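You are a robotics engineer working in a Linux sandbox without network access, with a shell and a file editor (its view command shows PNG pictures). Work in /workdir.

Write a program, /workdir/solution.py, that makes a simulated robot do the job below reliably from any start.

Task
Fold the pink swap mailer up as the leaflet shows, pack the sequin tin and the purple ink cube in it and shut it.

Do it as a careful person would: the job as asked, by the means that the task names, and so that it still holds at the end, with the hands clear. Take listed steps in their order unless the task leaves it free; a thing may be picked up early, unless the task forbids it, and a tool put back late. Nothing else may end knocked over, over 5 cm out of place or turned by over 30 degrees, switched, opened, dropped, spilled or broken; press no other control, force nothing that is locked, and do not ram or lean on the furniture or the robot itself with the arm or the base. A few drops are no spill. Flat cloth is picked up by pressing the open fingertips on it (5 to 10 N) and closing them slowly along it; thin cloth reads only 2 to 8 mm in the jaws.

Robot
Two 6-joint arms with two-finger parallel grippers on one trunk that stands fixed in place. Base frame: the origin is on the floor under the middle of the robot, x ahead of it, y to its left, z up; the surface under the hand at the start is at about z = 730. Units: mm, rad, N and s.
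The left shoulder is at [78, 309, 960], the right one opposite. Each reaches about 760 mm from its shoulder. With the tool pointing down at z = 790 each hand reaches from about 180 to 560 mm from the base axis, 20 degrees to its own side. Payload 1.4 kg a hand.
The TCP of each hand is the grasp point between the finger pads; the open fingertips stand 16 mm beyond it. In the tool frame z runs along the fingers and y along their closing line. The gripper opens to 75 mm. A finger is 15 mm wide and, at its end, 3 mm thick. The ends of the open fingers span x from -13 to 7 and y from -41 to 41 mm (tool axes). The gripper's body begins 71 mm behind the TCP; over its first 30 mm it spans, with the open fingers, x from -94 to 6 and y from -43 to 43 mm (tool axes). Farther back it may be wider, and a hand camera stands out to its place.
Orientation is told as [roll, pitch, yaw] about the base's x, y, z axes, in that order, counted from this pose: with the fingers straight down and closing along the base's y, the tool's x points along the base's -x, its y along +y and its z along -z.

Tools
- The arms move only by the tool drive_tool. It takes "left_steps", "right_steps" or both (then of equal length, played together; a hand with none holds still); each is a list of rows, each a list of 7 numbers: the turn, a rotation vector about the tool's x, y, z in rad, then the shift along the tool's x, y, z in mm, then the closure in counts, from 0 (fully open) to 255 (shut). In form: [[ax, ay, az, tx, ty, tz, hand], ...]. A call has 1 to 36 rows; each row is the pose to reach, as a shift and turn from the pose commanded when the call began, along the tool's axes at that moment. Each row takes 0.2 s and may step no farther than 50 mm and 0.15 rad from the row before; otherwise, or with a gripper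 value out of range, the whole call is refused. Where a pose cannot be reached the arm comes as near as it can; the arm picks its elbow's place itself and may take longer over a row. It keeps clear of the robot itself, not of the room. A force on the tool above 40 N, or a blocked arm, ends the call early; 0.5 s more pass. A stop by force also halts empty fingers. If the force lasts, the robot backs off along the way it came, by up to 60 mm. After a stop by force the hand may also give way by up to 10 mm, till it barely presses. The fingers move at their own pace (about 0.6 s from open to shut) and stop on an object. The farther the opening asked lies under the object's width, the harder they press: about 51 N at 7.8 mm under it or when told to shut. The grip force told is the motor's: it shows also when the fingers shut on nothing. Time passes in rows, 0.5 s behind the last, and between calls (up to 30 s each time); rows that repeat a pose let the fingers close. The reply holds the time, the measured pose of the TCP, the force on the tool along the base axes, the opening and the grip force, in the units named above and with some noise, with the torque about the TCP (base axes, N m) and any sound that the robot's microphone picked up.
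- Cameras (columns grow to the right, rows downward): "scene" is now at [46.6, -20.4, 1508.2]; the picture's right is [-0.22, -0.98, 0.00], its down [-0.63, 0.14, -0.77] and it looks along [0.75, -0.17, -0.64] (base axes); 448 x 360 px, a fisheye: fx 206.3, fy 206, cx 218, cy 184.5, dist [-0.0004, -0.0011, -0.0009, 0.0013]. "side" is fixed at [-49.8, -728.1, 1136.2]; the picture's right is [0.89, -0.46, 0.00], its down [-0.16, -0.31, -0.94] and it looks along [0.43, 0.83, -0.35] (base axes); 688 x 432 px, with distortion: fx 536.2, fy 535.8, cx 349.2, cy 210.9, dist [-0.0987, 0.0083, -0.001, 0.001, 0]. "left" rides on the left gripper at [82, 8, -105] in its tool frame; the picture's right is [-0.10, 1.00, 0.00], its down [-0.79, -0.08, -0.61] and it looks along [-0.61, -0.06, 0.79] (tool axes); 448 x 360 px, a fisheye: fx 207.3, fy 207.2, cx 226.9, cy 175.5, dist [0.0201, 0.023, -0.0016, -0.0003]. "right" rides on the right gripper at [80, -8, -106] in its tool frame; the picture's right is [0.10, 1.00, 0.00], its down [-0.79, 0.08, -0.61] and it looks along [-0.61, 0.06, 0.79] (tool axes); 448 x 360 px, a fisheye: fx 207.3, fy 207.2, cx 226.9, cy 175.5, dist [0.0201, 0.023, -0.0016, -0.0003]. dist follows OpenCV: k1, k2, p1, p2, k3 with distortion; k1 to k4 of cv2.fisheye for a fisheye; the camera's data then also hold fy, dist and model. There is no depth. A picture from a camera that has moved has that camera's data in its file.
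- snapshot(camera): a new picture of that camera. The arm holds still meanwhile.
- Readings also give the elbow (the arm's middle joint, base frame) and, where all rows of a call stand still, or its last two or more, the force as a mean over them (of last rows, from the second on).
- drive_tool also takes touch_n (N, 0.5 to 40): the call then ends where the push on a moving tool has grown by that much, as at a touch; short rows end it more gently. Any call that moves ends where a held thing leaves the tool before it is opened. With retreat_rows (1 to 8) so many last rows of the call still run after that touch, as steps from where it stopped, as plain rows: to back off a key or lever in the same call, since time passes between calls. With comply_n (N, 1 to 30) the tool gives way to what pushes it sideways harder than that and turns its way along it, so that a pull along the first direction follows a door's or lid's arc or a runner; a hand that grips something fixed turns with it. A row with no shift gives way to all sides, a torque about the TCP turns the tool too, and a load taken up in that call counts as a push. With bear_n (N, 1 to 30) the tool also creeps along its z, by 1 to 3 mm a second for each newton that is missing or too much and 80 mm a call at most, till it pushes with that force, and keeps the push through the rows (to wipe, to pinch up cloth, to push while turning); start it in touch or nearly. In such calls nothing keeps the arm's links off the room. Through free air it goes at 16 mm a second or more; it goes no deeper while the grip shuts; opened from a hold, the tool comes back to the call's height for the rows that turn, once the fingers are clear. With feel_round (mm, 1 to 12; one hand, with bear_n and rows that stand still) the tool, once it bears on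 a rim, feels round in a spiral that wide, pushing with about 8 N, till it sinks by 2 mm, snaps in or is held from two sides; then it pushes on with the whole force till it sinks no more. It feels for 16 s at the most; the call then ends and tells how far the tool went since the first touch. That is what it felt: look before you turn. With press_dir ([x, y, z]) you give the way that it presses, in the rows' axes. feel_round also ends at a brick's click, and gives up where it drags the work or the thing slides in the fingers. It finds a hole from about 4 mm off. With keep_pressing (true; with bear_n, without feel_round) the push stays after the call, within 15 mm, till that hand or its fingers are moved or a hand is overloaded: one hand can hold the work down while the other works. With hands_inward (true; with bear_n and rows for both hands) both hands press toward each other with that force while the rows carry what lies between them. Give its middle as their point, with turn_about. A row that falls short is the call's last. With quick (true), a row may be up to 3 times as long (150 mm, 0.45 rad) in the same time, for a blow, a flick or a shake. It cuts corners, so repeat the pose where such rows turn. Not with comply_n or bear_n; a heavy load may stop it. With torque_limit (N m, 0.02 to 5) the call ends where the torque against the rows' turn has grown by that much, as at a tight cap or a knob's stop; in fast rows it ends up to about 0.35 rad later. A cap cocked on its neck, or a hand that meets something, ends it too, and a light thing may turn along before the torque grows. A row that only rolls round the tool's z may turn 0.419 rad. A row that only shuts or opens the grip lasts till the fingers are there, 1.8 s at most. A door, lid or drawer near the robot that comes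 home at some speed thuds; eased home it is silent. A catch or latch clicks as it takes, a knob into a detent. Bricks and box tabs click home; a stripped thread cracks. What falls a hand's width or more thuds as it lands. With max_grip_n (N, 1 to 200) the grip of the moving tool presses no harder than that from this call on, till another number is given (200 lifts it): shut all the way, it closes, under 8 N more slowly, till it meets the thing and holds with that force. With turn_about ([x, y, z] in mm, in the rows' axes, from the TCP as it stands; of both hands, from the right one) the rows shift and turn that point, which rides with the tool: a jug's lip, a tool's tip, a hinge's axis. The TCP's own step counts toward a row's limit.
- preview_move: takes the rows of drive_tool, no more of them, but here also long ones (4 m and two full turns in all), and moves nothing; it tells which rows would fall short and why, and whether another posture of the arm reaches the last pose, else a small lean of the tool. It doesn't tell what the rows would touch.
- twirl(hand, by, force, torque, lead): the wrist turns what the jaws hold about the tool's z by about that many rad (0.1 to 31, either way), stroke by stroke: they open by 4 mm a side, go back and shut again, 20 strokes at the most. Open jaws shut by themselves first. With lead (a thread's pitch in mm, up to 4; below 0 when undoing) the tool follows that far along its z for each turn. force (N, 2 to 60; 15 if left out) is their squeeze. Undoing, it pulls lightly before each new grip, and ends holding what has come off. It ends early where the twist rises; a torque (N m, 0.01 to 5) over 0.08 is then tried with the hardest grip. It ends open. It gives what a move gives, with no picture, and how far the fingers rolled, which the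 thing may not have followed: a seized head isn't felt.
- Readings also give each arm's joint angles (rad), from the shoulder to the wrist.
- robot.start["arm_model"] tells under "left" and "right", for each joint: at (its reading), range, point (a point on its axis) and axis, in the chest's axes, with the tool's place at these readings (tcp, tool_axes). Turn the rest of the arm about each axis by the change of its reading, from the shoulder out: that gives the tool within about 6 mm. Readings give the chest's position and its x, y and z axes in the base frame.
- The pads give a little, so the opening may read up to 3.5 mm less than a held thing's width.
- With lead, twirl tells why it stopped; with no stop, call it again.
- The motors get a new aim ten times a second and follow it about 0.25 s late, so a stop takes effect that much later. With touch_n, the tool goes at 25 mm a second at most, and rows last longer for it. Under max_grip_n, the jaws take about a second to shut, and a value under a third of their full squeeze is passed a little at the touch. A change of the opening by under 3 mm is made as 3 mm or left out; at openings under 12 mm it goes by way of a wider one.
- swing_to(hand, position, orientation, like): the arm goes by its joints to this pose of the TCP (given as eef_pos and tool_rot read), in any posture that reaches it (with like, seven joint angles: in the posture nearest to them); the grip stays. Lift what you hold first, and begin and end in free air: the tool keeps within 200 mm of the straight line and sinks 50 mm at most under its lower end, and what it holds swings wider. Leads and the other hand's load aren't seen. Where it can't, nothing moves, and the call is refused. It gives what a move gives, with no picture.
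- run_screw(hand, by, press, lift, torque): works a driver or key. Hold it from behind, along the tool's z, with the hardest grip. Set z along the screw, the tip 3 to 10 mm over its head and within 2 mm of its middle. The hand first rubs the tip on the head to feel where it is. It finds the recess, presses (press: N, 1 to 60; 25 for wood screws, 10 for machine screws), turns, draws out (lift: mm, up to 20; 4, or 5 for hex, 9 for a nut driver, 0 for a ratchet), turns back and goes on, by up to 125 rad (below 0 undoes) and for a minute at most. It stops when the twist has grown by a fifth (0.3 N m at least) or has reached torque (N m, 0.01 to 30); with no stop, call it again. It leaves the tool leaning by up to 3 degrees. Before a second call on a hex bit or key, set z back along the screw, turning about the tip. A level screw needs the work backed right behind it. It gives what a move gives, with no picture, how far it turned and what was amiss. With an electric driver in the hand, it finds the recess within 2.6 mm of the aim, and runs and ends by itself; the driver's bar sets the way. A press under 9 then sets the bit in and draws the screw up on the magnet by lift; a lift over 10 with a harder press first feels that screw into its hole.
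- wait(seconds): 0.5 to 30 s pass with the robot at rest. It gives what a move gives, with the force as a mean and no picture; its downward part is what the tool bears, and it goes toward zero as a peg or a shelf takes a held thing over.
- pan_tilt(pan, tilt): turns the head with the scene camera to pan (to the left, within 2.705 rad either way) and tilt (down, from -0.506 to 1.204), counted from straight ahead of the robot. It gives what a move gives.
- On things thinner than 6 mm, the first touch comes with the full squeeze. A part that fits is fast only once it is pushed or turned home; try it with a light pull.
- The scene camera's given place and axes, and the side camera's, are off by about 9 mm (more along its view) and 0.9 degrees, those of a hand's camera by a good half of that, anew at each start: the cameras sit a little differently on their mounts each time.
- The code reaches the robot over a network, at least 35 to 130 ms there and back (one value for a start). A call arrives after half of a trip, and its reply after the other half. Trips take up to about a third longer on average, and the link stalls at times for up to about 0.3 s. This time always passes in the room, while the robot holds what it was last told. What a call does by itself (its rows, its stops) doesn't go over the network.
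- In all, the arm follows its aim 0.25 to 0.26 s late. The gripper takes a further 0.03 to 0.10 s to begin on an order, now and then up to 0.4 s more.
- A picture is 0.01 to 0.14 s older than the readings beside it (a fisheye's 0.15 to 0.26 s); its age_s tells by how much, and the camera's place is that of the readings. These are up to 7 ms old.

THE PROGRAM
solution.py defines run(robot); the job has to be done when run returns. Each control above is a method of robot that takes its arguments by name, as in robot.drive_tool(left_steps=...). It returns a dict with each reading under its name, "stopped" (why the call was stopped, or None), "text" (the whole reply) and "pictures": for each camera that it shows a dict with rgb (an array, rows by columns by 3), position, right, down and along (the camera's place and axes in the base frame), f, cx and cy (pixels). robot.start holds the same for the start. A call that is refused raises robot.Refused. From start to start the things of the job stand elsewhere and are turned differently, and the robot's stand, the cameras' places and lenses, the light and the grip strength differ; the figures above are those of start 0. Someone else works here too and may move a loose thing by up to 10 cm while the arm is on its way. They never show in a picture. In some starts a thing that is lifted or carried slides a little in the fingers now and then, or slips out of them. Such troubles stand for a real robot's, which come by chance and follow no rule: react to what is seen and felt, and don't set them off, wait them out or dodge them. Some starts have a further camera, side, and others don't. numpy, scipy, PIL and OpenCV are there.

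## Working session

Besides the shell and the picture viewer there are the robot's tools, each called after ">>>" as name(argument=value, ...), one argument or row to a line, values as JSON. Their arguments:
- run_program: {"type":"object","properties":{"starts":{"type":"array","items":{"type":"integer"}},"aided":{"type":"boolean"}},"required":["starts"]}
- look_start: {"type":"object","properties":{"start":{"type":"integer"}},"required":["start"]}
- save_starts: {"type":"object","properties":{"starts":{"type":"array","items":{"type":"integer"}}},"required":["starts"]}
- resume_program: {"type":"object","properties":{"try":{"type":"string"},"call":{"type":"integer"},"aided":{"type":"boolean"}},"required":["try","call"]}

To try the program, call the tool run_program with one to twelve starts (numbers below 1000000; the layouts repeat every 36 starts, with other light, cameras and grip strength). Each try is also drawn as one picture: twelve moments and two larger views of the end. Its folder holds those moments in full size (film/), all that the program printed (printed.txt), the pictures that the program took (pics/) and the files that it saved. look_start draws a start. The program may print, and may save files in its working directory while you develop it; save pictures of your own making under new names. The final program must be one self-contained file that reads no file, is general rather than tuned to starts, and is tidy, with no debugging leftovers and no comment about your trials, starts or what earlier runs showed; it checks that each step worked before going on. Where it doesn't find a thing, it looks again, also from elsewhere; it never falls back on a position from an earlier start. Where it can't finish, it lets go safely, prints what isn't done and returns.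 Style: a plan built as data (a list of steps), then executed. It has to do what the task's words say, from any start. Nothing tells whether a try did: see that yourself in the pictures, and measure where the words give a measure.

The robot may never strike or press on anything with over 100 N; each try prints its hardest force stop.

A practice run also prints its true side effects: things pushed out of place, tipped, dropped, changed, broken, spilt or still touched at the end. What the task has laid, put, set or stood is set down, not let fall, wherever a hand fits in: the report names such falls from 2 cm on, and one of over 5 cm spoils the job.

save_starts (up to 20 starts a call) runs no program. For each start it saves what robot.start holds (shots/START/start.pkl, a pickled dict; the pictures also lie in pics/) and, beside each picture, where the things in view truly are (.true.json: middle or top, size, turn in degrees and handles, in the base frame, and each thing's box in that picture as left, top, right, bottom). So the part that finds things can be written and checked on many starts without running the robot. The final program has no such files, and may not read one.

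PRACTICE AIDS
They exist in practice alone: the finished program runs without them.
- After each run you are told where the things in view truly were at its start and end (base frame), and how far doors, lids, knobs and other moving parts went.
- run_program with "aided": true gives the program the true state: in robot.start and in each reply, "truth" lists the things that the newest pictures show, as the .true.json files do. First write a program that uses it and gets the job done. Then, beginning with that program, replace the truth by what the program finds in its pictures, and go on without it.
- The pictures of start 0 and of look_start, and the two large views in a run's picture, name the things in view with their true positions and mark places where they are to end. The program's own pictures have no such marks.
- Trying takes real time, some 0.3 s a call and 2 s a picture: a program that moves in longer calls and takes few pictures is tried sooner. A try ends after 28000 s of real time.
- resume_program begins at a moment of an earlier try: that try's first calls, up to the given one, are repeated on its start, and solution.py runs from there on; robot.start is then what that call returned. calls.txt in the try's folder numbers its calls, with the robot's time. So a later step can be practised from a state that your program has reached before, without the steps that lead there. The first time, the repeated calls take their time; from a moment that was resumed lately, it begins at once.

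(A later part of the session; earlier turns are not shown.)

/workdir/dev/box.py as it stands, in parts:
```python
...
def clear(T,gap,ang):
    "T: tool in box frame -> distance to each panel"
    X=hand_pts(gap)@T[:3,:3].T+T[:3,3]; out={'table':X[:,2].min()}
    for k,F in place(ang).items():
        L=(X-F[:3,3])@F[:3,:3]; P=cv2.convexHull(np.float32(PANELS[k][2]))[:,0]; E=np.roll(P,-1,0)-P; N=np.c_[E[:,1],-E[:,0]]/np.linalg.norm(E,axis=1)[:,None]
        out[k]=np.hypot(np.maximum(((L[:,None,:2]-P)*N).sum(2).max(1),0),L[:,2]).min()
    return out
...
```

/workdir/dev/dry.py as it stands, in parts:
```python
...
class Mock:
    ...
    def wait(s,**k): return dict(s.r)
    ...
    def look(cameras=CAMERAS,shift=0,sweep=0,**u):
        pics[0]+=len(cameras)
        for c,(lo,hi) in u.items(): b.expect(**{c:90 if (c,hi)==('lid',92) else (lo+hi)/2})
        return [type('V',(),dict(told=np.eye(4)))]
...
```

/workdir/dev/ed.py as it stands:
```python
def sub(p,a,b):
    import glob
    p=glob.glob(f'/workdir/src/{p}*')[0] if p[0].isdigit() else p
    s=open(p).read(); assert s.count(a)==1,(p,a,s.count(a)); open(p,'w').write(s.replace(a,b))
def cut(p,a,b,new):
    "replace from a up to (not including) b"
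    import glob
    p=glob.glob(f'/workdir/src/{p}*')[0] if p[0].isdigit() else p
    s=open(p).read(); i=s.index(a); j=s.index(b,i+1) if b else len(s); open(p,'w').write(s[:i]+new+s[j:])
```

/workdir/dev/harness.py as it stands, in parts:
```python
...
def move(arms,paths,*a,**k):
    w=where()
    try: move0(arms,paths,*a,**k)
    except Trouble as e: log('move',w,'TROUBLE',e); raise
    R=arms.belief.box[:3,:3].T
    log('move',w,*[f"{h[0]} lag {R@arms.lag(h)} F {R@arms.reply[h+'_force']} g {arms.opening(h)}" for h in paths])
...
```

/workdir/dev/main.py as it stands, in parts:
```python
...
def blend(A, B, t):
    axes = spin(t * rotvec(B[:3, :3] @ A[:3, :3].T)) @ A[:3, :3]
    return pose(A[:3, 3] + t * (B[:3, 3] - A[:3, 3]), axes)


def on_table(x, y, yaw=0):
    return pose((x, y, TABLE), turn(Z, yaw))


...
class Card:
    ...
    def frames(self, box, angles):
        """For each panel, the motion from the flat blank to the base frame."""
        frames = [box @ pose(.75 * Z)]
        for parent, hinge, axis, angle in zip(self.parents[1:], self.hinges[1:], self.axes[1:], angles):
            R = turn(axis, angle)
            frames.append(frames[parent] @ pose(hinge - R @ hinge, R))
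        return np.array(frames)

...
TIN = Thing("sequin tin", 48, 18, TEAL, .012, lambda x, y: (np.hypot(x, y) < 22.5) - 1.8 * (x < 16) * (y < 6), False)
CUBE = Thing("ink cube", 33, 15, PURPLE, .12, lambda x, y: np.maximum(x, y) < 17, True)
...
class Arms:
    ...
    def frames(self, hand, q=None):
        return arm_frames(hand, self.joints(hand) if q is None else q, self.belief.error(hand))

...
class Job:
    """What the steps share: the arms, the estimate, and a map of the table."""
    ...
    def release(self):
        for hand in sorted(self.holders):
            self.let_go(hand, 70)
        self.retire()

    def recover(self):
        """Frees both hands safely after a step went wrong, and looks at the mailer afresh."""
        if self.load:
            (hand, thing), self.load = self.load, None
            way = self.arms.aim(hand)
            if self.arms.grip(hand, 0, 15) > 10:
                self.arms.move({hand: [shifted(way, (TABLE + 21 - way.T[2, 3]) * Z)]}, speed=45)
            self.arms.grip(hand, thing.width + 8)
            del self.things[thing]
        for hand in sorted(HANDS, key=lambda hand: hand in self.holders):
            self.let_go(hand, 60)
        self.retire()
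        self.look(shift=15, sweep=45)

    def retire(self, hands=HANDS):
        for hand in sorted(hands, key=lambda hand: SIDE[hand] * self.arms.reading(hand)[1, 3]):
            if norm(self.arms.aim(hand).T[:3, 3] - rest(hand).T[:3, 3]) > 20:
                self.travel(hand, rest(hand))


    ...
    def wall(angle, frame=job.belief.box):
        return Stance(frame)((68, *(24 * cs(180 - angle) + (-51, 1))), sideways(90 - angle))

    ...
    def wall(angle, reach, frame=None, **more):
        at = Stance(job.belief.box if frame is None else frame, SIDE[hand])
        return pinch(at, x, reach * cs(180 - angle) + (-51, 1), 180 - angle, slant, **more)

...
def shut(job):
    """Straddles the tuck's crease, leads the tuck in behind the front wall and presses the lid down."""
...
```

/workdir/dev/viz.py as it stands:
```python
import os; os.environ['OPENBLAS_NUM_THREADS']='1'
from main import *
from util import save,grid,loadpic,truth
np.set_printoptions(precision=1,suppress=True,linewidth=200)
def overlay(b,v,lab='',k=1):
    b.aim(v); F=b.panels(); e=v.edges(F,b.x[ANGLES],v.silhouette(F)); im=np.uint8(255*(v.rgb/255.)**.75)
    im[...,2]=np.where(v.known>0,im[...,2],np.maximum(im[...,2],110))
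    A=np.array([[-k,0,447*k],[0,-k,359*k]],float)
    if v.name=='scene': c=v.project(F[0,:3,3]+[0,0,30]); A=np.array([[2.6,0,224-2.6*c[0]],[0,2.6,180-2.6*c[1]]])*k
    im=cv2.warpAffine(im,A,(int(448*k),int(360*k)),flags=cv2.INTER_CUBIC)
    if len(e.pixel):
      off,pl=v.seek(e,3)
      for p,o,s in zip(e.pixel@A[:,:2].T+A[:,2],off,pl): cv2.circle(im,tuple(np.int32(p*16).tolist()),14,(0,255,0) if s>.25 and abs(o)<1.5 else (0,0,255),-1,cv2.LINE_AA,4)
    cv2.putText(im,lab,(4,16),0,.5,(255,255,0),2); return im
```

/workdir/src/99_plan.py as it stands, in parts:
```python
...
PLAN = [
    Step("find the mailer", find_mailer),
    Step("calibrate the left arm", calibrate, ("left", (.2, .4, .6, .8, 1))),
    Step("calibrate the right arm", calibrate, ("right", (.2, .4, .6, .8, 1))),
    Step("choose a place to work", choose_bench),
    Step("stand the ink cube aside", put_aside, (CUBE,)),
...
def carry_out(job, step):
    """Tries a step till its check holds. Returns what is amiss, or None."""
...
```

```bash
cd /workdir && cat src/80_* src/82_* src/84_*
```

```text
# ---------------------------------------------------------------- steps: getting ready

def find_mailer(job):
    job.robot.pan_tilt(pan=0, tilt=1.12)
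    job.retire()
    job.survey(["scene"])


def viewpoints(job, hand, boldness, random):
    """Poses of many kinds from which the hand's camera sees the flat blank."""
    middle, panels = apply(job.belief.box, MIDDLE), job.belief.panels()
    for _ in range(400):
        place = (middle[:2] + (400, -60 * SIDE[hand])) / 2 + random.uniform(-1, 1, 2) * (100, 190)
        toward, lean, roll = random.uniform((-40, 0, -130), (70, 65, 50)) * boldness
        way = over_table((*place, random.uniform(70, 150)),
                         leaning(outward(hand, place) + SIDE[hand] * toward, lean, SIDE[hand] * roll), gap=75)
        q, room = job.arms.solve(hand, way.T)
        sight = unit(apply(inv(way.T @ job.belief.mount[hand]), middle))
        if room > .15 and sight[2] > .8 and sight[1] < .05 and job.clearance(hand, q, 75, panels) > 50:
            yield way, q


def calibrate(job, hand, boldness):
    """Shows the blank to the hand's camera from the postures that the estimate is least sure of."""
    belief, random, mounts = job.belief, np.random.default_rng(len(boldness)), []

    def unsureness(choice):
        J = error_jacobian(job.arms.frames(hand, choice[1]), choice[1])[3:]
        return np.trace(J @ belief.P[ERRORS[hand], ERRORS[hand]] @ J.T)

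    if hand not in belief.mount:
        job.view(hand)
    for bold in boldness:
        choices = list(itertools.islice(viewpoints(job, hand, bold, random), 12))
        if not choices:
            continue
        job.travel(hand, max(choices, key=unsureness)[0])
        view = job.look([hand], shift=.1)[0]
        mounts.append(camera_mount(view, inv(job.arms.reading(hand)) @ view.told, job.arms.opening(hand))[:3, 3])
        change = np.median(mounts, 0) - belief.mount[hand][:3, 3]
        belief.mount[hand][:3, 3] += change
        belief.error(hand)[6, 3:6] -= change
    job.retire([hand])


def choose_bench(job):
    """Picks the place for the folding: on the table, and with room for the blank to turn."""
    def room(x):
        middle = cell((x, 30))
        return min(job.headroom[middle] - SWEEP, job.inland[middle] - 70, 25) - abs(x - 400) / 20

    job.retire()
    job.survey(CAMERAS)
    job.bench = np.array([max(range(378, 425, 2), key=room), -8, 3])
    job.station = np.array([max(job.bench[0], 408) + 12, 0, -90])


def drag(job, shift, degrees):
    """Slides the blank under both hands' fingertips, turning it about its middle."""
    box, arms, paths = job.belief.box, job.arms, {}
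    middle = apply(box, MIDDLE)
    motions = [pose(middle + t * shift, turn(Z, t * degrees)) @ pose(-middle) for t in np.linspace(0, 1, 7)]
    spots = GROUND[distance_to(CARD.label_at(apply(inv(box), GROUND)) < 0) > 12][::3]

    def strokes(hand):
        best = middle - 110 * SIDE[hand] * turn(Z, -degrees / 2) @ Y
        for spot, lean in itertools.product(spots[np.argsort(norm(spots - best))[:150]], (20, 35)):
            track = np.array([apply(motion, spot) for motion in motions]) + (2.5 - TABLE) * Z
            ways = [over_table(point, leaning(outward(hand, point), lean), force=2.5 * ahead - 5 * Z, gap=0)
                    for point, ahead in zip(track, unit(np.gradient(track, axis=0)))]
            if job.inland[cell(track)].min() > 20 and arms.reaches(hand, ways[::3], .2):
                yield ([ways[0]._replace(force=-push * Z) for push in (0, 5)] + ways
                       + [ways[-1]._replace(force=-push * Z) for push in (5, 0)])

    for hand in HANDS:
        paths[hand] = first(strokes(hand), f"the {hand} hand finds no spot to drag the blank by")
        paths[hand].append(shifted(paths[hand][-1], 60 * Z - 30 * SIDE[hand] * Y)._replace(gap=75))
        paths[hand].insert(-1, shifted(paths[hand][-2], 20 * Z))
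    for hand in HANDS:
        job.travel(hand, shifted(paths[hand][0], 22 * Z))
    arms.move(paths, speed=70)


def lay_out(job):
    """Brings the blank to the bench, with its lid to the robot's left. It is turned only where it has room."""
    job.look(["scene"])
    for _ in range(12):
        shift = apply(on_table(*job.bench), MIDDLE) - apply(job.belief.box, MIDDLE)
        degrees = wrap(job.bench[2] - job.belief.x[2])
        if norm(shift) < 10 and abs(degrees) < 3.5:
            return
        degrees = np.clip(degrees, -45, 45) * (norm(shift) < 35)
        shift /= max(1, norm(shift) / 130)
        drag(job, 1.2 * shift, 1.3 * degrees)
        yaw = job.belief.x[2] + degrees
        job.belief.x[PLACE] = *(apply(job.belief.box, MIDDLE) + shift - turn(Z, yaw) @ MIDDLE)[:2], wrap(yaw)
        job.look(HANDS, shift=12)
    raise Trouble("the blank does not come to its place")


# ---------------------------------------------------------------- steps: the tin and the cube

def holding(place, toward, height=12.5, lean=34, gap=None):
    """The way in which a thing is held. The lean keeps the gripper's body off the open lid."""
    return over_table((*place[:2], height), leaning(toward, lean), np.array([0, 0, 9]), gap=gap)


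def grasps(job, thing, place):
    """The hands and compass directions with which the thing can be taken there, the easiest first."""
    for hand in sorted(HANDS, key=lambda hand: SIDE[hand] * place[1]):
        easiest, panels = outward(hand, place), job.belief.panels()
        for toward in sorted(place[2] + np.arange(0, 360, 90 if thing.square else 15), key=lambda a: abs(wrap(a - easiest))):
            ways = [holding(place, toward, height) for height in (12, 70)]
            if job.arms.reaches(hand, ways, .12):
                body = apply(ways[0].T, np.vstack(gripper_parts(75)))
                if job.headroom[cell(body)].min() > 5 and CARD.distances(panels, body[body[:, 2] > TABLE + 10]).min() > 4:
                    yield hand, wrap(toward)


def whereabouts(job, thing):
    """Where the thing may be: first where it was last seen, then by new pictures from three places."""
    if thing in job.things:
        yield job.things[thing]
    job.retire()
    seen = [each for camera in CAMERAS for each in thing.sightings(job.view(camera), job.inland > 0)]
    yield from [place for score, place in sorted(seen, key=lambda each: -each[0])[:4] if score > .45]


def find(job, thing):
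    """Goes to the thing till the hand's own camera shows it under the fingers."""
    for place in whereabouts(job, thing):
        for _ in range(4):
            hand, toward = next(grasps(job, thing, place), (None, None))
            if hand is None:
                break
            steep = holding(place, toward, 60, 14, gap=75)
            job.travel(hand, steep if job.arms.reaches(hand, [steep], .3) else holding(place, toward, 70, gap=75))
            score, seen = next(thing.sightings(job.view(hand), norm(GROUND[..., :2] - place[:2]) < 130))
            if score < .55:
                break
            job.things[thing] = seen
            if norm(seen[:2] - place[:2]) < 15:
                return seen
            place = seen
    raise Trouble(f"the {thing.name} is not found within reach")


def take(job, thing, hand, toward):
    way = holding(job.things[thing], toward, gap=75)
    job.travel(hand, shifted(way, 30 * Z))
    job.arms.move({hand: [way]}, speed=60, hold=2)
    if not thing.height < job.arms.grip(hand, 0, 15) < thing.width + 6:
        job.arms.grip(hand, 75)
        raise Trouble(f"the {thing.name} is not in the jaws")
    job.load = hand, thing


def set_down(job, ways):
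    """Carries the load through the ways and stands it at the last."""
    hand, thing = job.load
    job.arms.move({hand: ways[:-1]})
    job.arms.move({hand: [ways[-1], ways[-1]._replace(force=-2 * Z), ways[-1]]}, speed=45, hold=1)
    job.arms.grip(hand, thing.width + 8)
    job.load, job.things[thing] = None, np.r_[apply(ways[-1].T, ways[-1].tip)[:2], heading(ways[-1].T[:3, 2])]


def put_aside(job, thing):
    """Stands the thing clear of where the blank and the hands will pass, if it is not there already."""
    place = find(job, thing)
    track = np.linspace(apply(job.belief.box, MIDDLE), apply(on_table(*job.bench), MIDDLE), 12)
    clear = np.minimum(norm(GROUND[:, :, None] - track).min(2) - SWEEP - 40,
                       280 * (norm((GROUND[..., :2] - (job.bench[0] + 15, 10)) / (250, 305)) - 1))
    if clear[cell(place)] < 0:
        hand, toward = first(grasps(job, thing, place), f"the {thing.name} cannot be taken")
        merit = np.minimum.reduce([clear, job.inland - 50, job.headroom - 70]).clip(max=15)
        merit -= norm(GROUND[..., :2] - place[:2]) / 15
        spots = GROUND.reshape(-1, 3)[np.argsort(-merit, axis=None)[:1500:5]]
        spot, there = first(((spot, there) for spot in spots for by, there in grasps(job, thing, (*spot[:2], toward))
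                             if by == hand), f"there is no free place for the {thing.name}")
        take(job, thing, hand, toward)
        set_down(job, [holding(place, toward, 27), holding(spot, there, 27), holding(spot, there)])
        job.let_go(hand)
    job.retire()


# ---------------------------------------------------------------- steps: the front and back walls
# The blank lies with its lid to the left. The left hand lifts it, the right hand holds it down.

def springiness(angle, length):
    """The torque, in N mm, with which a crease of that length resists at that angle."""
    return (20 + .75 * angle) * length / 157


def hold_down(job, y):
    job.press("right", job.stance()((0, y, 3), leaning(70, 38)), 20)


def pry_tuck(job):
    """Lifts the tuck's end with the side of a fingertip, so that it comes to rest a little off the table."""
    def pad(angle, reach=141, pinch=0, lift=0):
        force = lift * cs(angle + 90) - pinch * cs(angle)
        return job.stance()((0, *(reach * cs(angle) + (99.4, 0))), sideways(-2), TIP + 18.5 * Y, (0, *force), gap=37.5)

    hold_down(job, 62)
    job.travel("left", pad(8, 149))
    job.look(["left"], shift=2)
    job.arms.move({"left": [pad(0, 147), pad(0, 147, 0, -3), pad(0, 141, 4, -3)]}, speed=40)
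    job.arms.move({"left": [pad(angle, 141, 4, .45) for angle in (0, 3, 10, 20, 30, 40, 48)]}, speed=100)
    job.arms.move({"left": [pad(48), pad(45, 165), pad(24, 175)]})
    job.look(HANDS, lid=(0, 30))


def by_tuck(at, front, back, lid, tuck, pull=0, gap=None):
    """The way that holds the tuck while the creases are at these angles and the front wall lies flat."""
    *slopes, slope = np.cumsum([front, back, lid, tuck])
    point = cs(np.r_[slopes, slope]) @ (102, 48, 99.5, 10) + (-51, .75)
    return at((0, *point), sideways(slope - 90), force=(0, *pull * cs(slope + 8)), gap=gap)


def take_tuck(job):
    if "left" in job.holders:
        return
    job.look()
    for _ in range(5):
        if "lid" not in job.belief.settled and job.belief.point("tuck", (0, 240, 0))[2] > TABLE + 5:
            break
        pry_tuck(job)
    scoop = [job.stance()((0, y, z), sideways(-55), TIP + 25 * Y, gap=50) for y, z in ((265, 15), (250, 3), (220, 3))]
    job.travel("left", scoop[0])
    job.arms.move({"left": scoop[1:]}, speed=50)
    job.belief.expect(lid=10, tuck=24)
    job.clamp("left")
    job.let_go("right", 20)


def crease_front(job):
    """Tilts the whole blank up by its tuck while the front wall is held down."""
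    take_tuck(job)
    at = job.stance()
    hold_down(job, -70)
    job.arms.move({"left": [by_tuck(at, *shape) for shape in
                            ((5, 12, 12, 10), (30, 8, 5, 0, 2), (45, 8, 5, 0, 3), (58, 8, 3, 0, 4))]})
    job.arms.wait(8)
    job.arms.move({"left": [by_tuck(at, 45, 10, 8, 0), by_tuck(at, 33, 15, 8, 0)]})
    job.let_go("right", 60)
    job.arms.move({"left": [by_tuck(at, 12, 15, 12, 8), by_tuck(at, 0, 5, 15, 15)]})
    job.belief.expect(back=3, lid=20, tuck=12)
    job.look(["right", "scene"], front=(0, 45))


def crease_back(job):
    take_tuck(job)
    at = job.stance()
    hold_down(job, 10)
    job.arms.move({"left": [by_tuck(at, 0, *shape) for shape in
                            ((30, 12, 0, 2), (55, 12, 0, 3), (72, 12, -5, 4), (88, 12, -12, 4))]})
    job.arms.move({"left": [by_tuck(at, 0, 70, 10, -5), by_tuck(at, 0, 42, 12, 0)]})
    job.let_go("left", 60)
    job.let_go("right")
    job.belief.expect(lid=16, tuck=0)
    job.look(back=(10, 60))


def raise_back(job):
    """Bends the back wall far past upright and keeps it there, so that it springs back to upright."""
    at = job.stance()

    def behind(angle, reach=38, push=None):
        push = springiness(angle, 157) / reach if push is None else push
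        point = reach * cs(angle) - 3 * cs(angle + 90) + (51, 1)
        return at((58, *point), sideways(-np.interp(angle, (60, 130), (58, 35))), force=(0, *push * cs(angle + 90)))

    start = job.belief["back"]
    job.press("right", at((64, -40, 3), sideways(52)), 12)
    job.travel("left", at((58, 215, 22), sideways(-58), gap=0))
    job.arms.move({"left": [behind(start - 9, 55, 0)] + [behind(angle) for angle in np.linspace(start + 10, 140, 7)]})
    job.arms.move({"left": [behind(152, push=6), behind(160 + 4 * job.attempt, push=13 + 2 * job.attempt)]})
    job.arms.wait(20)
    job.arms.move({"left": [behind(145), behind(120, push=1), behind(85, push=0), behind(65, 70, 0)]}, speed=30)
    job.let_go("left")
    job.let_go("right")
    job.belief.expect(lid=2)
    job.look(back=(65, 120), left_back_ear=(-50, 5), right_back_ear=(-50, 5))


def pinch(at, x, point, slope, slant, gap=None, force=(0, 0)):
    """The way that grips a panel which rises at that slope in the y-z plane, from its free edge and slanting inward."""
    along, inward = cs(slant)
    return at((x, *point), jaws(np.r_[0, cs(slope + 90)], -np.r_[inward, along * cs(slope)]), force=(0, *force), gap=gap)


def turn_mailer(job):
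    """Takes the mailer by its front wall and turns that toward the robot."""
    def wall(angle, frame=job.belief.box):
        return Stance(frame)((68, *(24 * cs(180 - angle) + (-51, 1))), sideways(90 - angle))

    goal = job.station + (-10, 0, 20)
    scoop = [job.stance()((68, y, z), sideways(55), TIP - 25 * Y, gap=50) for y, z in ((-125, 15), (-110, 3), (-60, 3))]
    job.retire(["left"])
    job.travel("right", scoop[0])
    job.arms.move({"right": scoop[1:] + [wall(35)._replace(gap=16)]}, speed=50)
    job.clamp("right")
    frames = [blend(job.belief.box, on_table(*goal), t) for t in (1 - np.cos(np.linspace(0, np.pi, 24))) / 2]
    job.arms.move({"right": [wall(55), wall(75)] + [wall(90, frame) for frame in frames]}, speed=60)
    job.arms.wait(4)
    job.arms.move({"right": [wall(angle, frames[-1]) for angle in (70, 52)]})
    job.let_go("right", 55)
    job.belief.x[PLACE] = goal
    job.look(shift=12, front=(25, 70), back=(75, 105))
```

```bash
cd /workdir && cat src/86_* src/88_* src/99_* dev/harness.py dev/lg.sh dev/build.sh dev/ed.py
```

```text
# ---------------------------------------------------------------- steps: the ears and side walls
# From here on the front wall faces the robot. Each hand works on its own side while the other holds on.

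def hold_front(job, hand):
    """Takes the front wall, stands it upright and brings the mailer to its station."""
    if job.holders == {hand}:
        return
    job.release()
    job.look()
    locked = "front" in job.belief.settled
    x, depth, slant = (45, 30, 48) if locked else (60, 24, 35)

    def wall(angle, reach, frame=None, **more):
        at = Stance(job.belief.box if frame is None else frame, SIDE[hand])
        return pinch(at, x, reach * cs(180 - angle) + (-51, 1), 180 - angle, slant, **more)

    job.travel(hand, wall(max(job.belief["front"], 55), 75, gap=40))
    job.look([hand], shift=2)
    angle = max(job.belief["front"], 55)
    job.travel(hand, wall(angle, 65, gap=40))
    job.arms.move({hand: [wall(angle, depth)]})
    job.clamp(hand)
    job.arms.move({hand: [wall(max(angle, 75), depth), wall(89 if locked else 91, depth, on_table(*job.station), force=(0, -1))]},
                  speed=50)
    job.belief.x[PLACE], job.belief.x[SLOT["front"]] = job.station, 88
    job.look(HANDS)


def fold_ear(job, hand, wall):
    hold_front(job, other(hand))
    ear, at, aft = f"{hand}_{wall}_ear", job.stance(hand), 1 if wall == "back" else -1
    up, inward = (np.r_[0, cs(job.belief[wall] + more) * (aft, 1)] for more in (0, 90))

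    def behind(angle, off=3, push=1):
        along, ahead = (cs(angle + more) @ [X, inward] for more in (0, 90))
        axes = leaning(130 + .42 * max(angle, 0), 35)
        if wall == "back":
            axes = leaning(np.interp(angle, (45, 90, 120, 150), (177, 172, 158, 130)), np.interp(angle, (90, 150), (50, 35)), -105)
        return at((78.5, 51 * aft, 1) + 17 * up + 36 * along - off * ahead, axes,
                  force=push * ahead * springiness(max(angle, 0), 45) / 36, gap=0)

    start = job.belief[ear]
    job.travel(hand, behind(start - 5, 18, 0))
    job.arms.move({hand: [behind(angle) for angle in np.linspace(start, 145, 7)]}, speed=70, hold=12)
    job.arms.move({hand: [behind(angle, 6, 0) for angle in (120, 90, 60, 30)]})
    job.belief.expect(**{ear: 82})
    job.travel(hand, at((150, -20, 55), leaning(170, 40)))
    job.look(HANDS, **{ear: (40, 120)})


def straighten_back(job, hand):
    """The side wall locks only if the back wall stands upright."""
    def behind(y, push=0):
        return job.stance(hand)((74, y, 28), leaning(180, 52, -105), force=-push * Y, gap=0)

    for push in (1.5, 3):
        if job.belief["back"] < 85:
            job.travel(hand, behind(80))
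            job.arms.move({hand: [behind(58), behind(52, push)]}, speed=40, hold=15)
            job.arms.move({hand: [behind(60), behind(80)]}, speed=40)
            job.look(HANDS)


def roll_side(job, hand):
    """Raises the side wall, rolls it over the ears and presses its tab home."""
    holder, arms = other(hand), job.arms
    hold_front(job, holder)
    straighten_back(job, hand)
    outer, top, inner = (f"{hand}_{part}" for part in ("outer", "top", "inner"))

    def finger(x, z, lean, gap, which=0, force=(0, 0), y=0, slant=28):
        """which is 1 for the inner fingertip at (x, z), -1 for the outer one and 0 for their middle."""
        (c, s), (along, aft) = cs(lean), cs(slant)
        return job.stance(hand)((x, y, z), jaws(np.array([-c, 0, s]), (-s * along, aft, -c * along)),
                                np.array([5, which * gap / 2, 16]), (force[0], 0, force[1]), gap)

    if job.belief[outer] < 20:
        held = arms.aim(holder)
        job.travel(hand, finger(215, 25, 50, 0, y=-12, slant=10))
        arms.move({holder: [shifted(held, 30 * Z)._replace(force=0 * Z)]}, speed=60)
        arms.move({hand: [finger(x, 5, 50, 0, y=-12, slant=10) for x in (200, 166)]})
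        arms.move({holder: [held], hand: [finger(165, 22, 50, 0, y=-12, slant=15)]}, speed=60)
    else:
        job.travel(hand, finger(160, 40, 50, 0, y=-12, slant=20))
    job.belief.expect(**{outer: 88, top: 10, inner: 6})
    arms.move({hand: [finger(*row, y=-12) for row in ((150, 50, 50, 0, 0, (-.3, .3)), (125, 72, 50, 0, 0, (-.5, .2)),
                                                      (100, 82, 50, 20, 1, (-.8, 0)), (75, 80, 50, 30, 1, (-.8, -.5)))]}, speed=70)
    job.look([hand], shift=3)
    clicks = arms.clicks
    job.belief.expect(**{top: 90, inner: 60})
    arms.move({hand: [finger(62, 72, 30, 30, 1, (-1.5, -.7)), finger(54, 58, 0, 33, 1, (-1.5, -1.5)),
                      finger(54, 48, 0, 33, 1, (-.5, -2.5))]}, speed=40, hold=10)
    arms.move({hand: [finger(83, 33, 0, 30, -1, (0, -2.5)), finger(82, 22, 0, 26, -1, (0, -1.5)),
                      finger(82, 7, 0, 26, -1, (0, -1))]}, speed=30, hold=20)
    job.holders.add(hand)
    arms.move({hand: [finger(82, 7, 0, 15, -1), finger(78.5, 7, 0, 3)]}, speed=30, hold=3)
    arms.grip(hand, 3, 6)
    arms.move({hand: [finger(78.5, 5, 0, 3, 0, (0, -14))]}, hold=5)
    job.let_go(hand, 70)
    if arms.clicks > clicks:
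        job.belief.settled.update(dict.fromkeys([outer, top, inner, hand + "_front_ear", hand + "_back_ear", "front", "back"], 89))
        job.look(HANDS)
    else:
        job.look(**{outer: (30, 90), top: (20, 90), inner: (20, 90)})


# ---------------------------------------------------------------- steps: the lid

def on_lid(lid, reach=99.5, tuck=0, beyond=0):
    """The point (y, z) that far along the lid and then that far along the tuck, for those crease angles."""
    return cs(np.cumsum([89, lid, tuck])) @ (48, reach, beyond) + (51, .75)


def fold_wing(job, hand):
    holder, arms, wing = other(hand), job.arms, hand + "_wing"
    job.release()
    job.look()

    def on_tuck(reach, gap=None, x=45):
        return pinch(job.stance(holder), x, on_lid(0, reach), 89, 35, gap)

    def behind(angle, off=4, push=1):
        along, ahead = (cs(angle + more) @ [X, -Y] for more in (0, 90))
        axes = leaning(np.interp(angle, (0, 90, 160), (165, 140, 120)), np.interp(angle, (0, 90, 160), (30, 35, 55)))
        return job.stance(hand)(np.r_[72.3, on_lid(0, 70)] + 31 * along - off * ahead, axes,
                                force=push * ahead * springiness(angle, 92) / 31, gap=0)

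    job.travel(holder, on_tuck(165, 50, 80))
    job.look([holder], shift=2)
    arms.move({holder: [on_tuck(160, 50, 80), on_tuck(85)]})
    job.clamp(holder)
    job.belief.expect(lid=2, tuck=0)
    start = job.belief[wing]
    job.travel(hand, behind(start, 22, 0))
    sweep = [behind(angle) for angle in np.linspace(start, 150, 6)]
    arms.move({hand: sweep, holder: [arms.aim(holder, force=-.6 * way.force - 2 * Z) for way in sweep]}, speed=60, hold=25)
    arms.move({hand: [behind(angle, 7, 0) for angle in (120, 90, 60, 30)], holder: [arms.aim(holder, force=0 * Z)]})
    job.let_go(hand)
    job.let_go(holder, 90)
    job.look(**{wing: (60, 130)})


def fold_tuck(job):
    """Takes the tuck and turns it about its crease, while the lid gives way backward."""
    hold_front(job, "left")
    at, arms, lid, tuck = job.stance(), job.arms, job.belief["lid"], job.belief["tuck"]

    def held(lid, tuck, gap=0, beyond=20, x=35, push=0):
        push *= (springiness(tuck, 135) + springiness(-lid, 144) * (lid < -3) + 15 * cs(lid)[1]) / 99.5
        return pinch(at, x, on_lid(lid, 99.5, tuck, beyond), 89 + lid + tuck, 35, gap, push * cs(lid))

    job.travel("right", held(lid, tuck, 40, 62, 62))
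    arms.move({"right": [held(lid, tuck, 40)]})
    job.clamp("right")
    shapes = [shape for shape in ((0, 20), (-10, 50), (-20, 80), (-35, 110), (-55, 132)) if shape[1] > tuck]
    arms.move({"right": [held(*shape, push=1) for shape in shapes], "left": [arms.aim("left", force=-X - 3 * Z)]})
    arms.wait(12)
    arms.move({"right": [held(-30, 97), held(-10, 74)], "left": [arms.aim("left", force=-Z)]})
    job.let_go("right", 55)
    job.look(lid=(-35, 5), tuck=(50, 105))


def pack(job, thing, x):
    job.release()
    place = find(job, thing)
    hand, toward = first(grasps(job, thing, place), f"the {thing.name} cannot be taken")
    take(job, thing, hand, toward)

    def inside(x, y, height):
        return holding(apply(job.belief.box, (x, y, 0)), job.belief.x[2] + 90, height)

    job.arms.move({hand: [holding(place, toward, 27), inside(150 * SIDE[hand], -20, 27)]})
    job.look([hand, "scene"])
    set_down(job, [inside(130 * SIDE[hand], -24, 74), inside(x, -20, 74), inside(x, -14, 50), inside(x, -3, 14)])
    job.arms.move({hand: [inside(x, -12, 45), inside(x, -45, 90)]})


def shut(job):
    """Straddles the tuck's crease, leads the tuck in behind the front wall and presses the lid down."""
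    hold_front(job, "left")
    at, arms, lid = job.stance(), job.arms, job.belief["lid"]

    def astride(point, which, gap, lean, force=(0, 0)):
        axes = pinch(over_table, 0, (0, 0), lean + 90, 35).T[:3, :3]
        return at((20, *point), axes, np.array([6.5, which * gap / 2, 16]), (0, *force), gap)

    def on_tuck(lid, tuck, beyond, gap, lean, down=0, ahead=0):
        point = on_lid(lid, 99.5, tuck, beyond) - cs(179 + lid + tuck)
        return astride(point, 1, gap, lean, ahead * cs(179 + lid) - down * cs(89 + lid))

    job.travel("right", on_tuck(lid, 30, 70, 70, 20))
    arms.move({"right": [on_tuck(lid, 30, 40, 70, 5), on_tuck(lid, 60, 32, 60, 0)]})
    arms.move({"right": [on_tuck(lid, 76, 32, 50, 0), on_tuck(-5, 90, 32, 42, 0, .8), on_tuck(5, 105, 32, 36, 0, 1.5)]}, speed=40)
    job.let_go("left", 90)
    for row in ((25, 115, 28, 32, 0), (45, 115, 27, 32, 8), (60, 115, 26, 32, 22), (73, 115, 25, 32, 33)):
        arms.move({"right": [on_tuck(*row, .5, .5)]}, speed=40)
        arms.settle("right")
    arms.move({"right": [astride(on_lid(lid, reach) + (0, 1), -1, gap, 18, (0, -push))
                         for lid, reach, gap, push in ((73, 70, 62, .7), (88, 70, 66, 1), (91, 80, 66, 4))]}, speed=30)
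    job.let_go("right", 70)
    job.belief.expect(tuck=88)
    job.look(lid=(0, 92))


# ---------------------------------------------------------------- the plan

Step = namedtuple("Step", "name action arguments check tries", defaults=((), None, 3))


def bent(crease, least):
    return lambda job: job.belief[crease] >= least


def locked(side):
    return lambda job: job.belief.settled.get(side + "_inner", 0) > 0


def turned(job):
    return abs(wrap(job.belief.x[2] + 90)) < 35


PLAN = [
    Step("find the mailer", find_mailer),
    Step("calibrate the left arm", calibrate, ("left", (.2, .4, .6, .8, 1))),
    Step("calibrate the right arm", calibrate, ("right", (.2, .4, .6, .8, 1))),
    Step("choose a place to work", choose_bench),
    Step("stand the ink cube aside", put_aside, (CUBE,)),
    Step("stand the sequin tin aside", put_aside, (TIN,)),
    Step("lay the blank out", lay_out),
    Step("calibrate the left arm at the bench", calibrate, ("left", (1, 1, 1, 1))),
    Step("calibrate the right arm at the bench", calibrate, ("right", (1, 1, 1, 1))),
    Step("crease the front wall", crease_front, (), bent("front", 11), 5),
    Step("crease the back wall", crease_back, (), bent("back", 22)),
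    Step("raise the back wall", raise_back, (), bent("back", 91)),
    Step("raise the front wall and turn it to the robot", turn_mailer, (), turned),
    Step("fold the right back ear in", fold_ear, ("right", "back"), bent("right_back_ear", 65)),
    Step("fold the right front ear in", fold_ear, ("right", "front"), bent("right_front_ear", 65)),
    Step("roll the right side wall over and lock it", roll_side, ("right",), locked("right")),
    Step("fold the left back ear in", fold_ear, ("left", "back"), bent("left_back_ear", 65)),
    Step("fold the left front ear in", fold_ear, ("left", "front"), bent("left_front_ear", 65)),
    Step("roll the left side wall over and lock it", roll_side, ("left",), locked("left")),
    Step("fold the right wing", fold_wing, ("right",), bent("right_wing", 86)),
    Step("fold the left wing", fold_wing, ("left",), bent("left_wing", 86)),
    Step("fold the tuck flap", fold_tuck, (), bent("tuck", 62)),
    Step("pack the sequin tin", pack, (TIN, 25)),
    Step("pack the ink cube", pack, (CUBE, -30)),
    Step("shut the lid", shut, (), bent("lid", 85)),
]


def carry_out(job, step):
    """Tries a step till its check holds. Returns what is amiss, or None."""
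    amiss, upset = None, False
    for job.attempt in range(step.tries):
        try:
            if upset:
                job.recover()
            if not (upset and step.check and step.check(job)):
                step.action(job, *step.arguments)
            if step.check is None or step.check(job):
                return None
            amiss, upset = "it did not come out as it should", False
        except (Trouble, job.robot.Refused) as trouble:
            amiss, upset = str(trouble), True
        print(f"{step.name}: {amiss}")
    return amiss
"""dev wrapper: logs truth beside each look, keeps overlays and checkpoints"""
import sys,pickle,time,traceback,os
from viz import *
import main
SH={'front wall':'front','back wall':'back','lid':'lid','tuck flap':'tuck'}
for s in HANDS: SH.update({s+' '+k:(s+' '+v).replace(' ','_') for k,v in {'front ear':'front ear','back ear':'back ear','lid wing':'wing','outer wall':'outer','wall top':'top','inner wall':'inner'}.items()})
ab=lambda k:''.join(w[0] for w in k.split('_')).upper()
class Spy:
    def __init__(s,robot,n=0): s.r=robot; s.n=n; s.start=robot.start; s.Refused=robot.Refused; s.T={}; s.pics=0; s.t=0
    def __getattr__(s,k):
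        def f(**a):
            r=getattr(s.r,k)(**a); s.n+=1; s.pics+=k=='snapshot'; s.t=r.get('t',s.t)
            if k=='snapshot': s.T.update({t['name']:t for t in r.get('truth',[])})
            if r.get('heard'): log('HEARD',r['heard'])
            if r.get('stopped'): log('STOP',r['stopped'])
            return r
        return f
LOG=None; spy=None
def log(*a): LOG.write(f'{spy.n} '+' '.join(map(str,a))+'\n'); LOG.flush()
def where(d=2):
    f=sys._getframe(d); return f'{f.f_code.co_name}:{f.f_lineno}'
look0=Job.look; move0=Arms.move; count=0
def look(job,*a,**k):
    global count
    spy.T={}; V=[]; view0=job.view; job.view=lambda c:(V.append(view0(c)),V[-1])[1]; err=None; b=job.belief; S=[]
    pre=pickle.dumps(b); up=b.update; b.update=lambda *a:(r:=up(*a),S.append(round(float(r[0]),2)))[0]
    try: r=look0(job,*a,**k)
    except Trouble as e: err=e
    del job.view,b.update
    m=spy.T.get('pink swap mailer'); tr={SH[n[17:]]:t['now'] for n,t in spy.T.items() if n[17:] in SH and 'now' in t}
    d=b.x[PLACE]-[*m['centre'][:2],m['yaw']] if m else np.zeros(3); d[2]=wrap(d[2])
    ang=' '.join(f"{ab(c)}={b[c]:.0f}"+(f"/{tr[c]:.0f}" if c in tr else '')+('!' if c in tr and abs(tr[c]-b[c])>6 else '') for c in CREASES if c not in b.settled or abs(tr.get(c,b[c])-b[c])>6)
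    log('look',where(),''.join(v.name[0] for v in V),S,b.x[PLACE].round(),'d',d,f"tilt{m['tilt']}" if m and m['tilt'] else '',ang,'FAIL' if err else '')
    os.makedirs('ov',exist_ok=True); save(f'ov/{spy.n:04d}.jpg',np.hstack([overlay(b,v,f'{spy.n} {where()}') for v in V]))
    pickle.dump((pre,[(v.name,v.q,v.data,np.packbits(v.known>0)) for v in V],a,k,bool(job.holders),m,tr),open(f'ov/{spy.n:04d}.pkl','wb'))
    if err: raise err
    return r
def move(arms,paths,*a,**k):
    w=where()
    try: move0(arms,paths,*a,**k)
    except Trouble as e: log('move',w,'TROUBLE',e); raise
    R=arms.belief.box[:3,:3].T
    log('move',w,*[f"{h[0]} lag {R@arms.lag(h)} F {R@arms.reply[h+'_force']} g {arms.opening(h)}" for h in paths])
init0=View.__init__
def init(v,name,data,q=None): init0(v,name,data,q); v.data=data
def run(robot,resume=None,until=None,extra=None,first=None):
    global LOG,spy
    View.__init__=init; Job.look=look; Arms.move=move; LOG=open('log.txt','w'); spy=Spy(robot); job=Job(spy); k0=0; t0=time.time()
    main.print=lambda *a:(log('PRINT',*a),print(spy.n,*a))
    if resume:
        job,k0,spy.n=pickle.load(open(f'/workdir/runs/{resume[0]}/ck_{resume[1]}.pkl','rb')); job.robot=job.arms.robot=spy
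        for k,v in vars(Job(spy)).items(): vars(job).setdefault(k,v)
    for k,step in enumerate(PLAN):
        if k<(k0 if first is None else first): continue
        log('STEP',k,step.name)
        bad=main.carry_out(job,step)
        if bad: print('FAILED',k,step.name); break
        job.robot=job.arms.robot=None; pickle.dump((job,k+1,spy.n),open(f'ck_{spy.n}.pkl','wb')); job.robot=job.arms.robot=spy
        if k==until: break
    if extra: extra(job)
    log('END',f'sim {spy.t:.0f} real {time.time()-t0:.0f} cpu {time.process_time():.0f} pics {spy.pics}')
#!/bin/sh
# lg.sh RUN FROM TO [m]: log lines by call number; m includes moves
f=$(ls -d /workdir/runs/$1*|head -1)/log.txt
awk -v a=${2:-0} -v b=${3:-9999} -v m=${4:-n} '$1>=a && $1<=b && ($2!="move" || m=="m" || /TROUBLE/)' $f | sed 's/  */ /g;s/\[ /[/g;s/ \]/]/g;s/\. / /g;s/\.\]/]/g' | cut -c1-210
#!/bin/sh
cd /workdir && cat src/[0-9]*.py > dev/main.py && python3 -m pyflakes dev/main.py 2>/dev/null; python3 -c "import ast;ast.parse(open('/workdir/dev/main.py').read())"
def sub(p,a,b):
    import glob
    p=glob.glob(f'/workdir/src/{p}*')[0] if p[0].isdigit() else p
    s=open(p).read(); assert s.count(a)==1,(p,a,s.count(a)); open(p,'w').write(s.replace(a,b))
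def cut(p,a,b,new):
    "replace from a up to (not including) b"
    import glob
    p=glob.glob(f'/workdir/src/{p}*')[0] if p[0].isdigit() else p
    s=open(p).read(); i=s.index(a); j=s.index(b,i+1) if b else len(s); open(p,'w').write(s[:i]+new+s[j:])
```

```bash
cd /workdir && cat dev/dry.py dev/viz.py && cat solution.py && sh dev/lg.sh 061 100 | tail -40; ls runs/061_start0
```

```text
"""kinematic dry run of the whole plan: perfect looks, no physics"""
import sys,traceback; sys.path.insert(0,'/workdir/dev')
from viz import *
import main,pickle
class Mock:
    class Refused(Exception): pass
    def __init__(s,st):
        s.start=dict(st); s.r={k:v for k,v in st.items() if k!='pictures'}; s.r['stopped']=None; s.n=0; s.rows=0
        s.T={h:pose(st[h+'_eef_pos'],Rotation.from_euler('xyz',st[h+'_tool_rot']).as_matrix()@leaning(0,0)) for h in HANDS}
    def drive_tool(s,**k):
        s.n+=1
        for h in HANDS:
            if h+'_steps' in k:
                r=np.vstack([np.zeros(7),k[h+'_steps']]); d=np.diff(r,axis=0); n=len(d)
                assert norm(d[:,3:6]).max()<50 and max(norm(rotvec(spin(a[:3]).T@spin(b[:3]))) for a,b in zip(r,r[1:]))<.15,'step too long'
                s.T[h]=s.T[h]@pose(r[-1,3:6],spin(r[-1,:3])); s.r[h+'_eef_pos']=s.T[h][:3,3]; s.r[h+'_tool_rot']=Rotation.from_matrix(s.T[h][:3,:3]@leaning(0,0).T).as_euler('xyz')
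                s.r[h+'_finger_gap']=max(75-r[-1,6]/3.4,33 if k.get('max_grip_n')==15 else 1)
        s.rows+=n
        return dict(s.r,heard='click')
    def wait(s,**k): return dict(s.r)
    pan_tilt=wait
REST=dict(front=18,back=34,lid=4)
STAT={}
def dry(st,skip=(),verbose=False,seed=0):
    T=truth(st); robot=Mock(pickle.load(open(f'/workdir/shots/{st}/start.pkl','rb'))); job=Job(robot); b=job.belief; m=T['pink swap mailer']; pics=[0]
    rng=np.random.default_rng(st+100*seed)
    for h in HANDS:
        b.mount[h]=inv(job.arms.reading(h))@View(h,robot.start['pictures'][h]).told; b.x[ERRORS[h]]=rng.normal(size=56)*error_spread()*.75*(seed>0)
    b.x[PLACE]=*m['centre'][:2],m['yaw']; job.found=True
    for t,n in ((TIN,'sequin tin'),(CUBE,'purple ink cube')): job.things[t]=np.array([*T[n]['centre'][:2],T[n]['yaw']])
    def look(cameras=CAMERAS,shift=0,sweep=0,**u):
        pics[0]+=len(cameras)
        for c,(lo,hi) in u.items(): b.expect(**{c:90 if (c,hi)==('lid',92) else (lo+hi)/2})
        return [type('V',(),dict(told=np.eye(4)))]
    job.look=look; job.view=lambda c:pics.__setitem__(0,pics[0]+1)
    edge={27:360,32:340,24:320}.get(st,230); far={20:595,28:595,30:600}.get(st,edge+450)
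    def survey(c):
        job.inland=distance_to(~((GROUND[...,0]>edge)&(GROUND[...,1]>{8:-340,20:-340}.get(st,-500))&(GROUND[...,1]<400))); job.headroom=distance_to((GROUND[...,0]>far)&(abs(GROUND[...,1])<170))
    job.survey=survey; main.camera_mount=lambda v,m,g:b.mount['left']; Thing.sightings=lambda t,v,c:iter([(.9,job.things[t])])
    worst={}; drive0=job.arms.drive
    def drive(rows,*a,**k):
        for h,line in rows.items():
            for i,r in enumerate(line):
                F=job.arms.command(h,r); q,room=joints_for(h,F[-1]); j=np.minimum(q-LIMITS[:,0],LIMITS[:,1]-q).argmin(); B=arm_balls(F)
                worst[h[0]]=min(worst.get(h[0],(9,0)),(round(float(room),2),int(j)))
                worst['ped']=min(worst.get('ped',999),int(gap_to_pedestal(B)))
                if 1: worst['arms']=min(worst.get('arms',999),int(gap_between(B,arm_balls(job.arms.command(other(h),rows[other(h)][i] if other(h) in rows else job.arms.rows[other(h)])))))
        drive0(rows,*a,**k)
    job.arms.drive=drive
    for k,step in enumerate(PLAN):
        worst.clear()
        if k in skip: continue
        try: step.action(job,*step.arguments)
        except (Trouble,AssertionError) as e:
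            print(st,'FAIL',k,step.name,e,[f'{f.name}:{f.lineno}' for f in traceback.extract_tb(e.__traceback__)[1:3]]); return
        STAT.setdefault(step.name,[]).append(dict(worst))
        if verbose: print(k,step.name,worst,robot.n,pics)
if __name__=='__main__':
    a=sys.argv[1:]
    for s in eval(a[0]): dry(s,verbose='v' in a,seed=int(a[1]),skip=(1,2,7,8)*('q' in a))
    if 's' in a:
        for n,L in STAT.items(): print(n[:32],{k:sorted(w[k] for w in L if k in w)[:1+2*(len(k)>1)] for k in ('l','r','ped','arms') if any(k in w for w in L)})
import os; os.environ['OPENBLAS_NUM_THREADS']='1'
from main import *
from util import save,grid,loadpic,truth
np.set_printoptions(precision=1,suppress=True,linewidth=200)
def overlay(b,v,lab='',k=1):
    b.aim(v); F=b.panels(); e=v.edges(F,b.x[ANGLES],v.silhouette(F)); im=np.uint8(255*(v.rgb/255.)**.75)
    im[...,2]=np.where(v.known>0,im[...,2],np.maximum(im[...,2],110))
    A=np.array([[-k,0,447*k],[0,-k,359*k]],float)
    if v.name=='scene': c=v.project(F[0,:3,3]+[0,0,30]); A=np.array([[2.6,0,224-2.6*c[0]],[0,2.6,180-2.6*c[1]]])*k
    im=cv2.warpAffine(im,A,(int(448*k),int(360*k)),flags=cv2.INTER_CUBIC)
    if len(e.pixel):
      off,pl=v.seek(e,3)
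      for p,o,s in zip(e.pixel@A[:,:2].T+A[:,2],off,pl): cv2.circle(im,tuple(np.int32(p*16).tolist()),14,(0,255,0) if s>.25 and abs(o)<1.5 else (0,0,255),-1,cv2.LINE_AA,4)
    cv2.putText(im,lab,(4,16),0,.5,(255,255,0),2); return im
import sys; sys.path.insert(0,'/workdir/dev')
import harness
def run(robot): harness.run(robot)
101 look calibrate:1024 l [0.99] [387 -10 5] d [-1.3 4.9 0.5] 
102 STEP 8 calibrate the right arm at the bench
105 look calibrate:1024 r [1.0] [387 -10 5] d [-1 4.6 0.5] 
108 look calibrate:1024 r [0.95] [387 -10 5] d [-0.6 4.8 0.6] 
111 look calibrate:1024 r [1.0] [387 -10 5] d [-0.7 4.7 0.6] 
114 look calibrate:1024 r [0.95] [387 -10 5] d [-0.8 4.8 0.6] 
115 STEP 9 crease the front wall
119 look take_tuck:1209 lrs [0.99] [386 -10 4] d [-1.9 4.6 0.5] 
124 look pry_tuck:1192 l [1.0] [386 -11 4] d [-1.1 4.3 0.5] 
130 look pry_tuck:1196 lr [0.96] [384 -11 5] d [-2.9 4 0.6] L=3/4 
144 look crease_front:1234 rs [0.95] [386 -14 4] d [0.1 5.7 0] tilt2 F=30/33 B=1/3 L=15/12 T=15/17 
144 STEP 10 crease the back wall
156 look crease_back:1247 lrs [0.98] [387 -13 3] d [0.2 5.5 1] F=35/33 B=37/37 L=7/8 T=-2/-1 
156 STEP 11 raise the back wall
169 look raise_back:1269 lrs [0.93] [387 -13 3] d [-0.1 6.3 0.5] F=27/26 B=88/88 L=5/6 T=-2/-1 LBE=-4 RBE=-9/-10 
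169 STEP 12 raise the front wall and turn it to the robot
173 PRINT raise the front wall and turn it to the robot: the right hand has missed the card
176 PRINT raise the front wall and turn it to the robot: the right hand has missed the card
179 PRINT raise the front wall and turn it to the robot: the right hand has missed the card
179 END sim 302 real 304 cpu 16 pics 54
calls.txt
ck_102.pkl
ck_115.pkl
ck_144.pkl
ck_156.pkl
ck_169.pkl
ck_22.pkl
ck_40.pkl
ck_44.pkl
ck_5.pkl
ck_58.pkl
ck_69.pkl
ck_89.pkl
film
film.png
log.txt
ov
pics
printed.txt
solution.py
```

View /workdir/start0/pics/000_scene.png

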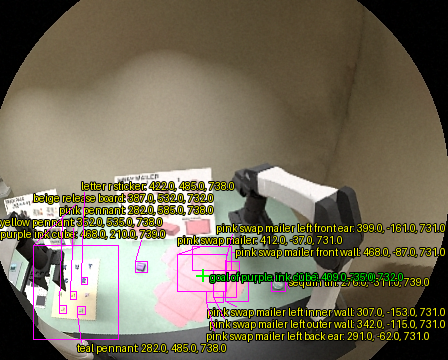

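```bash
cd /workdir && cat > /tmp/e.py <<'EOF'
import sys; sys.path.insert(0,'/workdir/dev')
from ed import *
cut('84','    frames = [blend(job.belief.box, on_table(*goal), t)','    job.arms.wait(4)','''    turning = [wall(72 + 18 * t, blend(job.belief.box, on_table(*goal), t)) for t in np.sin(np.linspace(0, np.pi / 2, 24)) ** 2]
    job.arms.move({"right": [wall(55)] + turning}, speed=60)
''')
sub('84','wall(angle, frames[-1])','wall(angle, on_table(*goal))')
open('/workdir/src/99_plan.py','a').write('''

def run(robot):
    job = Job(robot)
    for index, step in enumerate(PLAN):
        if carry_out(job, step):
            print("Not done:", "; ".join(left.name for left in PLAN[index:]))
            break
    else:
        print("The mailer is folded, packed and shut.")
    try:
        job.free_hands()
    except (Trouble, robot.Refused) as trouble:
        print(f"The hands are not clear: {trouble}")
''')
sub('70','''    def recover(self):
        """Frees both hands safely after a step went wrong, and looks at the mailer afresh."""
''','''    def free_hands(self):
        """Sets down or lets go whatever the hands hold, and takes them clear."""
''')
sub('70','''        self.retire()
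        self.look(shift=15, sweep=45)
''','''        self.retire()
''')
sub('99','''                job.recover()
''','''                job.free_hands()
                job.look(shift=15, sweep=45)
''')
sub('/workdir/dev/harness.py','LOG=None; spy=None','''import copyreg
def thing(n): return TIN if 'tin' in n else CUBE
copyreg.pickle(Thing,lambda t:(thing,(t.name,)))
LOG=None; spy=None''')
sub('/workdir/dev/harness.py',"        for k,v in vars(Job(spy)).items()","        job.things={thing(t.name):p for t,p in job.things.items()}\n        for k,v in vars(Job(spy)).items()")
EOF
python3 /tmp/e.py && sh dev/build.sh && python3 dev/dry.py "range(4)" 1 q s
cat > solution.py <<'EOF'
import sys; sys.path.insert(0,'/workdir/dev')
import harness
def run(robot): harness.run(robot,resume=('061_start0',156),until=15)
EOF
```

```text
find the mailer {'l': [(0.28, 3)], 'r': [(0.29, 3)], 'ped': [111, 112, 113], 'arms': [138, 163, 365]}
choose a place to work {}
stand the ink cube aside {'l': [(0.23, 5)], 'ped': [95, 99, 101], 'arms': [494, 505, 529]}
stand the sequin tin aside {'r': [(0.34, 2)], 'ped': [23, 28, 52], 'arms': [521, 524, 528]}
lay the blank out {'l': [(0.54, 3)], 'r': [(0.45, 3)], 'ped': [35, 41, 45], 'arms': [68, 86, 95]}
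crease the front wall {'l': [(0.29, 3)], 'r': [(0.82, 2)], 'ped': [81, 85, 93], 'arms': [29, 42, 57]}
crease the back wall {'l': [(0.2, 3)], 'r': [(0.88, 2)], 'ped': [95, 97, 97], 'arms': [26, 35, 57]}
raise the back wall {'l': [(0.44, 3)], 'r': [(0.5, 4)], 'ped': [76, 77, 78], 'arms': [60, 70, 90]}
raise the front wall and turn it {'l': [(0.47, 3)], 'r': [(0.18, 5)], 'ped': [46, 55, 63], 'arms': [201, 202, 226]}
fold the right back ear in {'l': [(0.46, 2)], 'r': [(0.32, 2)], 'ped': [20, 29, 32], 'arms': [29, 38, 55]}
fold the right front ear in {'r': [(0.51, 2)], 'ped': [43, 46, 57], 'arms': [21, 35, 54]}
roll the right side wall over an {'l': [(0.93, 4)], 'r': [(0.51, 4)], 'ped': [63, 69, 70], 'arms': [25, 42, 55]}
fold the left back ear in {'l': [(0.44, 5)], 'r': [(0.36, 3)], 'ped': [74, 81, 82], 'arms': [36, 53, 59]}
fold the left front ear in {'l': [(0.51, 2)], 'ped': [46, 59, 60], 'arms': [36, 50, 64]}
roll the left side wall over and {'l': [(0.59, 4)], 'r': [(0.69, 4)], 'ped': [61, 69, 72], 'arms': [32, 48, 70]}
fold the right wing {'l': [(0.32, 3)], 'r': [(0.36, 3)], 'ped': [68, 81, 86], 'arms': [9, 16, 41]}
fold the left wing {'l': [(0.35, 3)], 'r': [(0.21, 3)], 'ped': [100, 100, 101], 'arms': [24, 24, 46]}
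fold the tuck flap {'l': [(0.47, 3)], 'r': [(0.16, 3)], 'ped': [95, 96, 97], 'arms': [25, 45, 57]}
pack the sequin tin {'l': [(0.47, 3)], 'r': [(0.35, 2)], 'ped': [28, 29, 53], 'arms': [65, 85, 99]}
pack the ink cube {'l': [(0.51, 3)], 'r': [(0.36, 3)], 'ped': [41, 56, 59], 'arms': [280, 283, 314]}
shut the lid {'l': [(0.47, 3)], 'r': [(0.12, 3)], 'ped': [58, 72, 76], 'arms': [48, 56, 73]}
```

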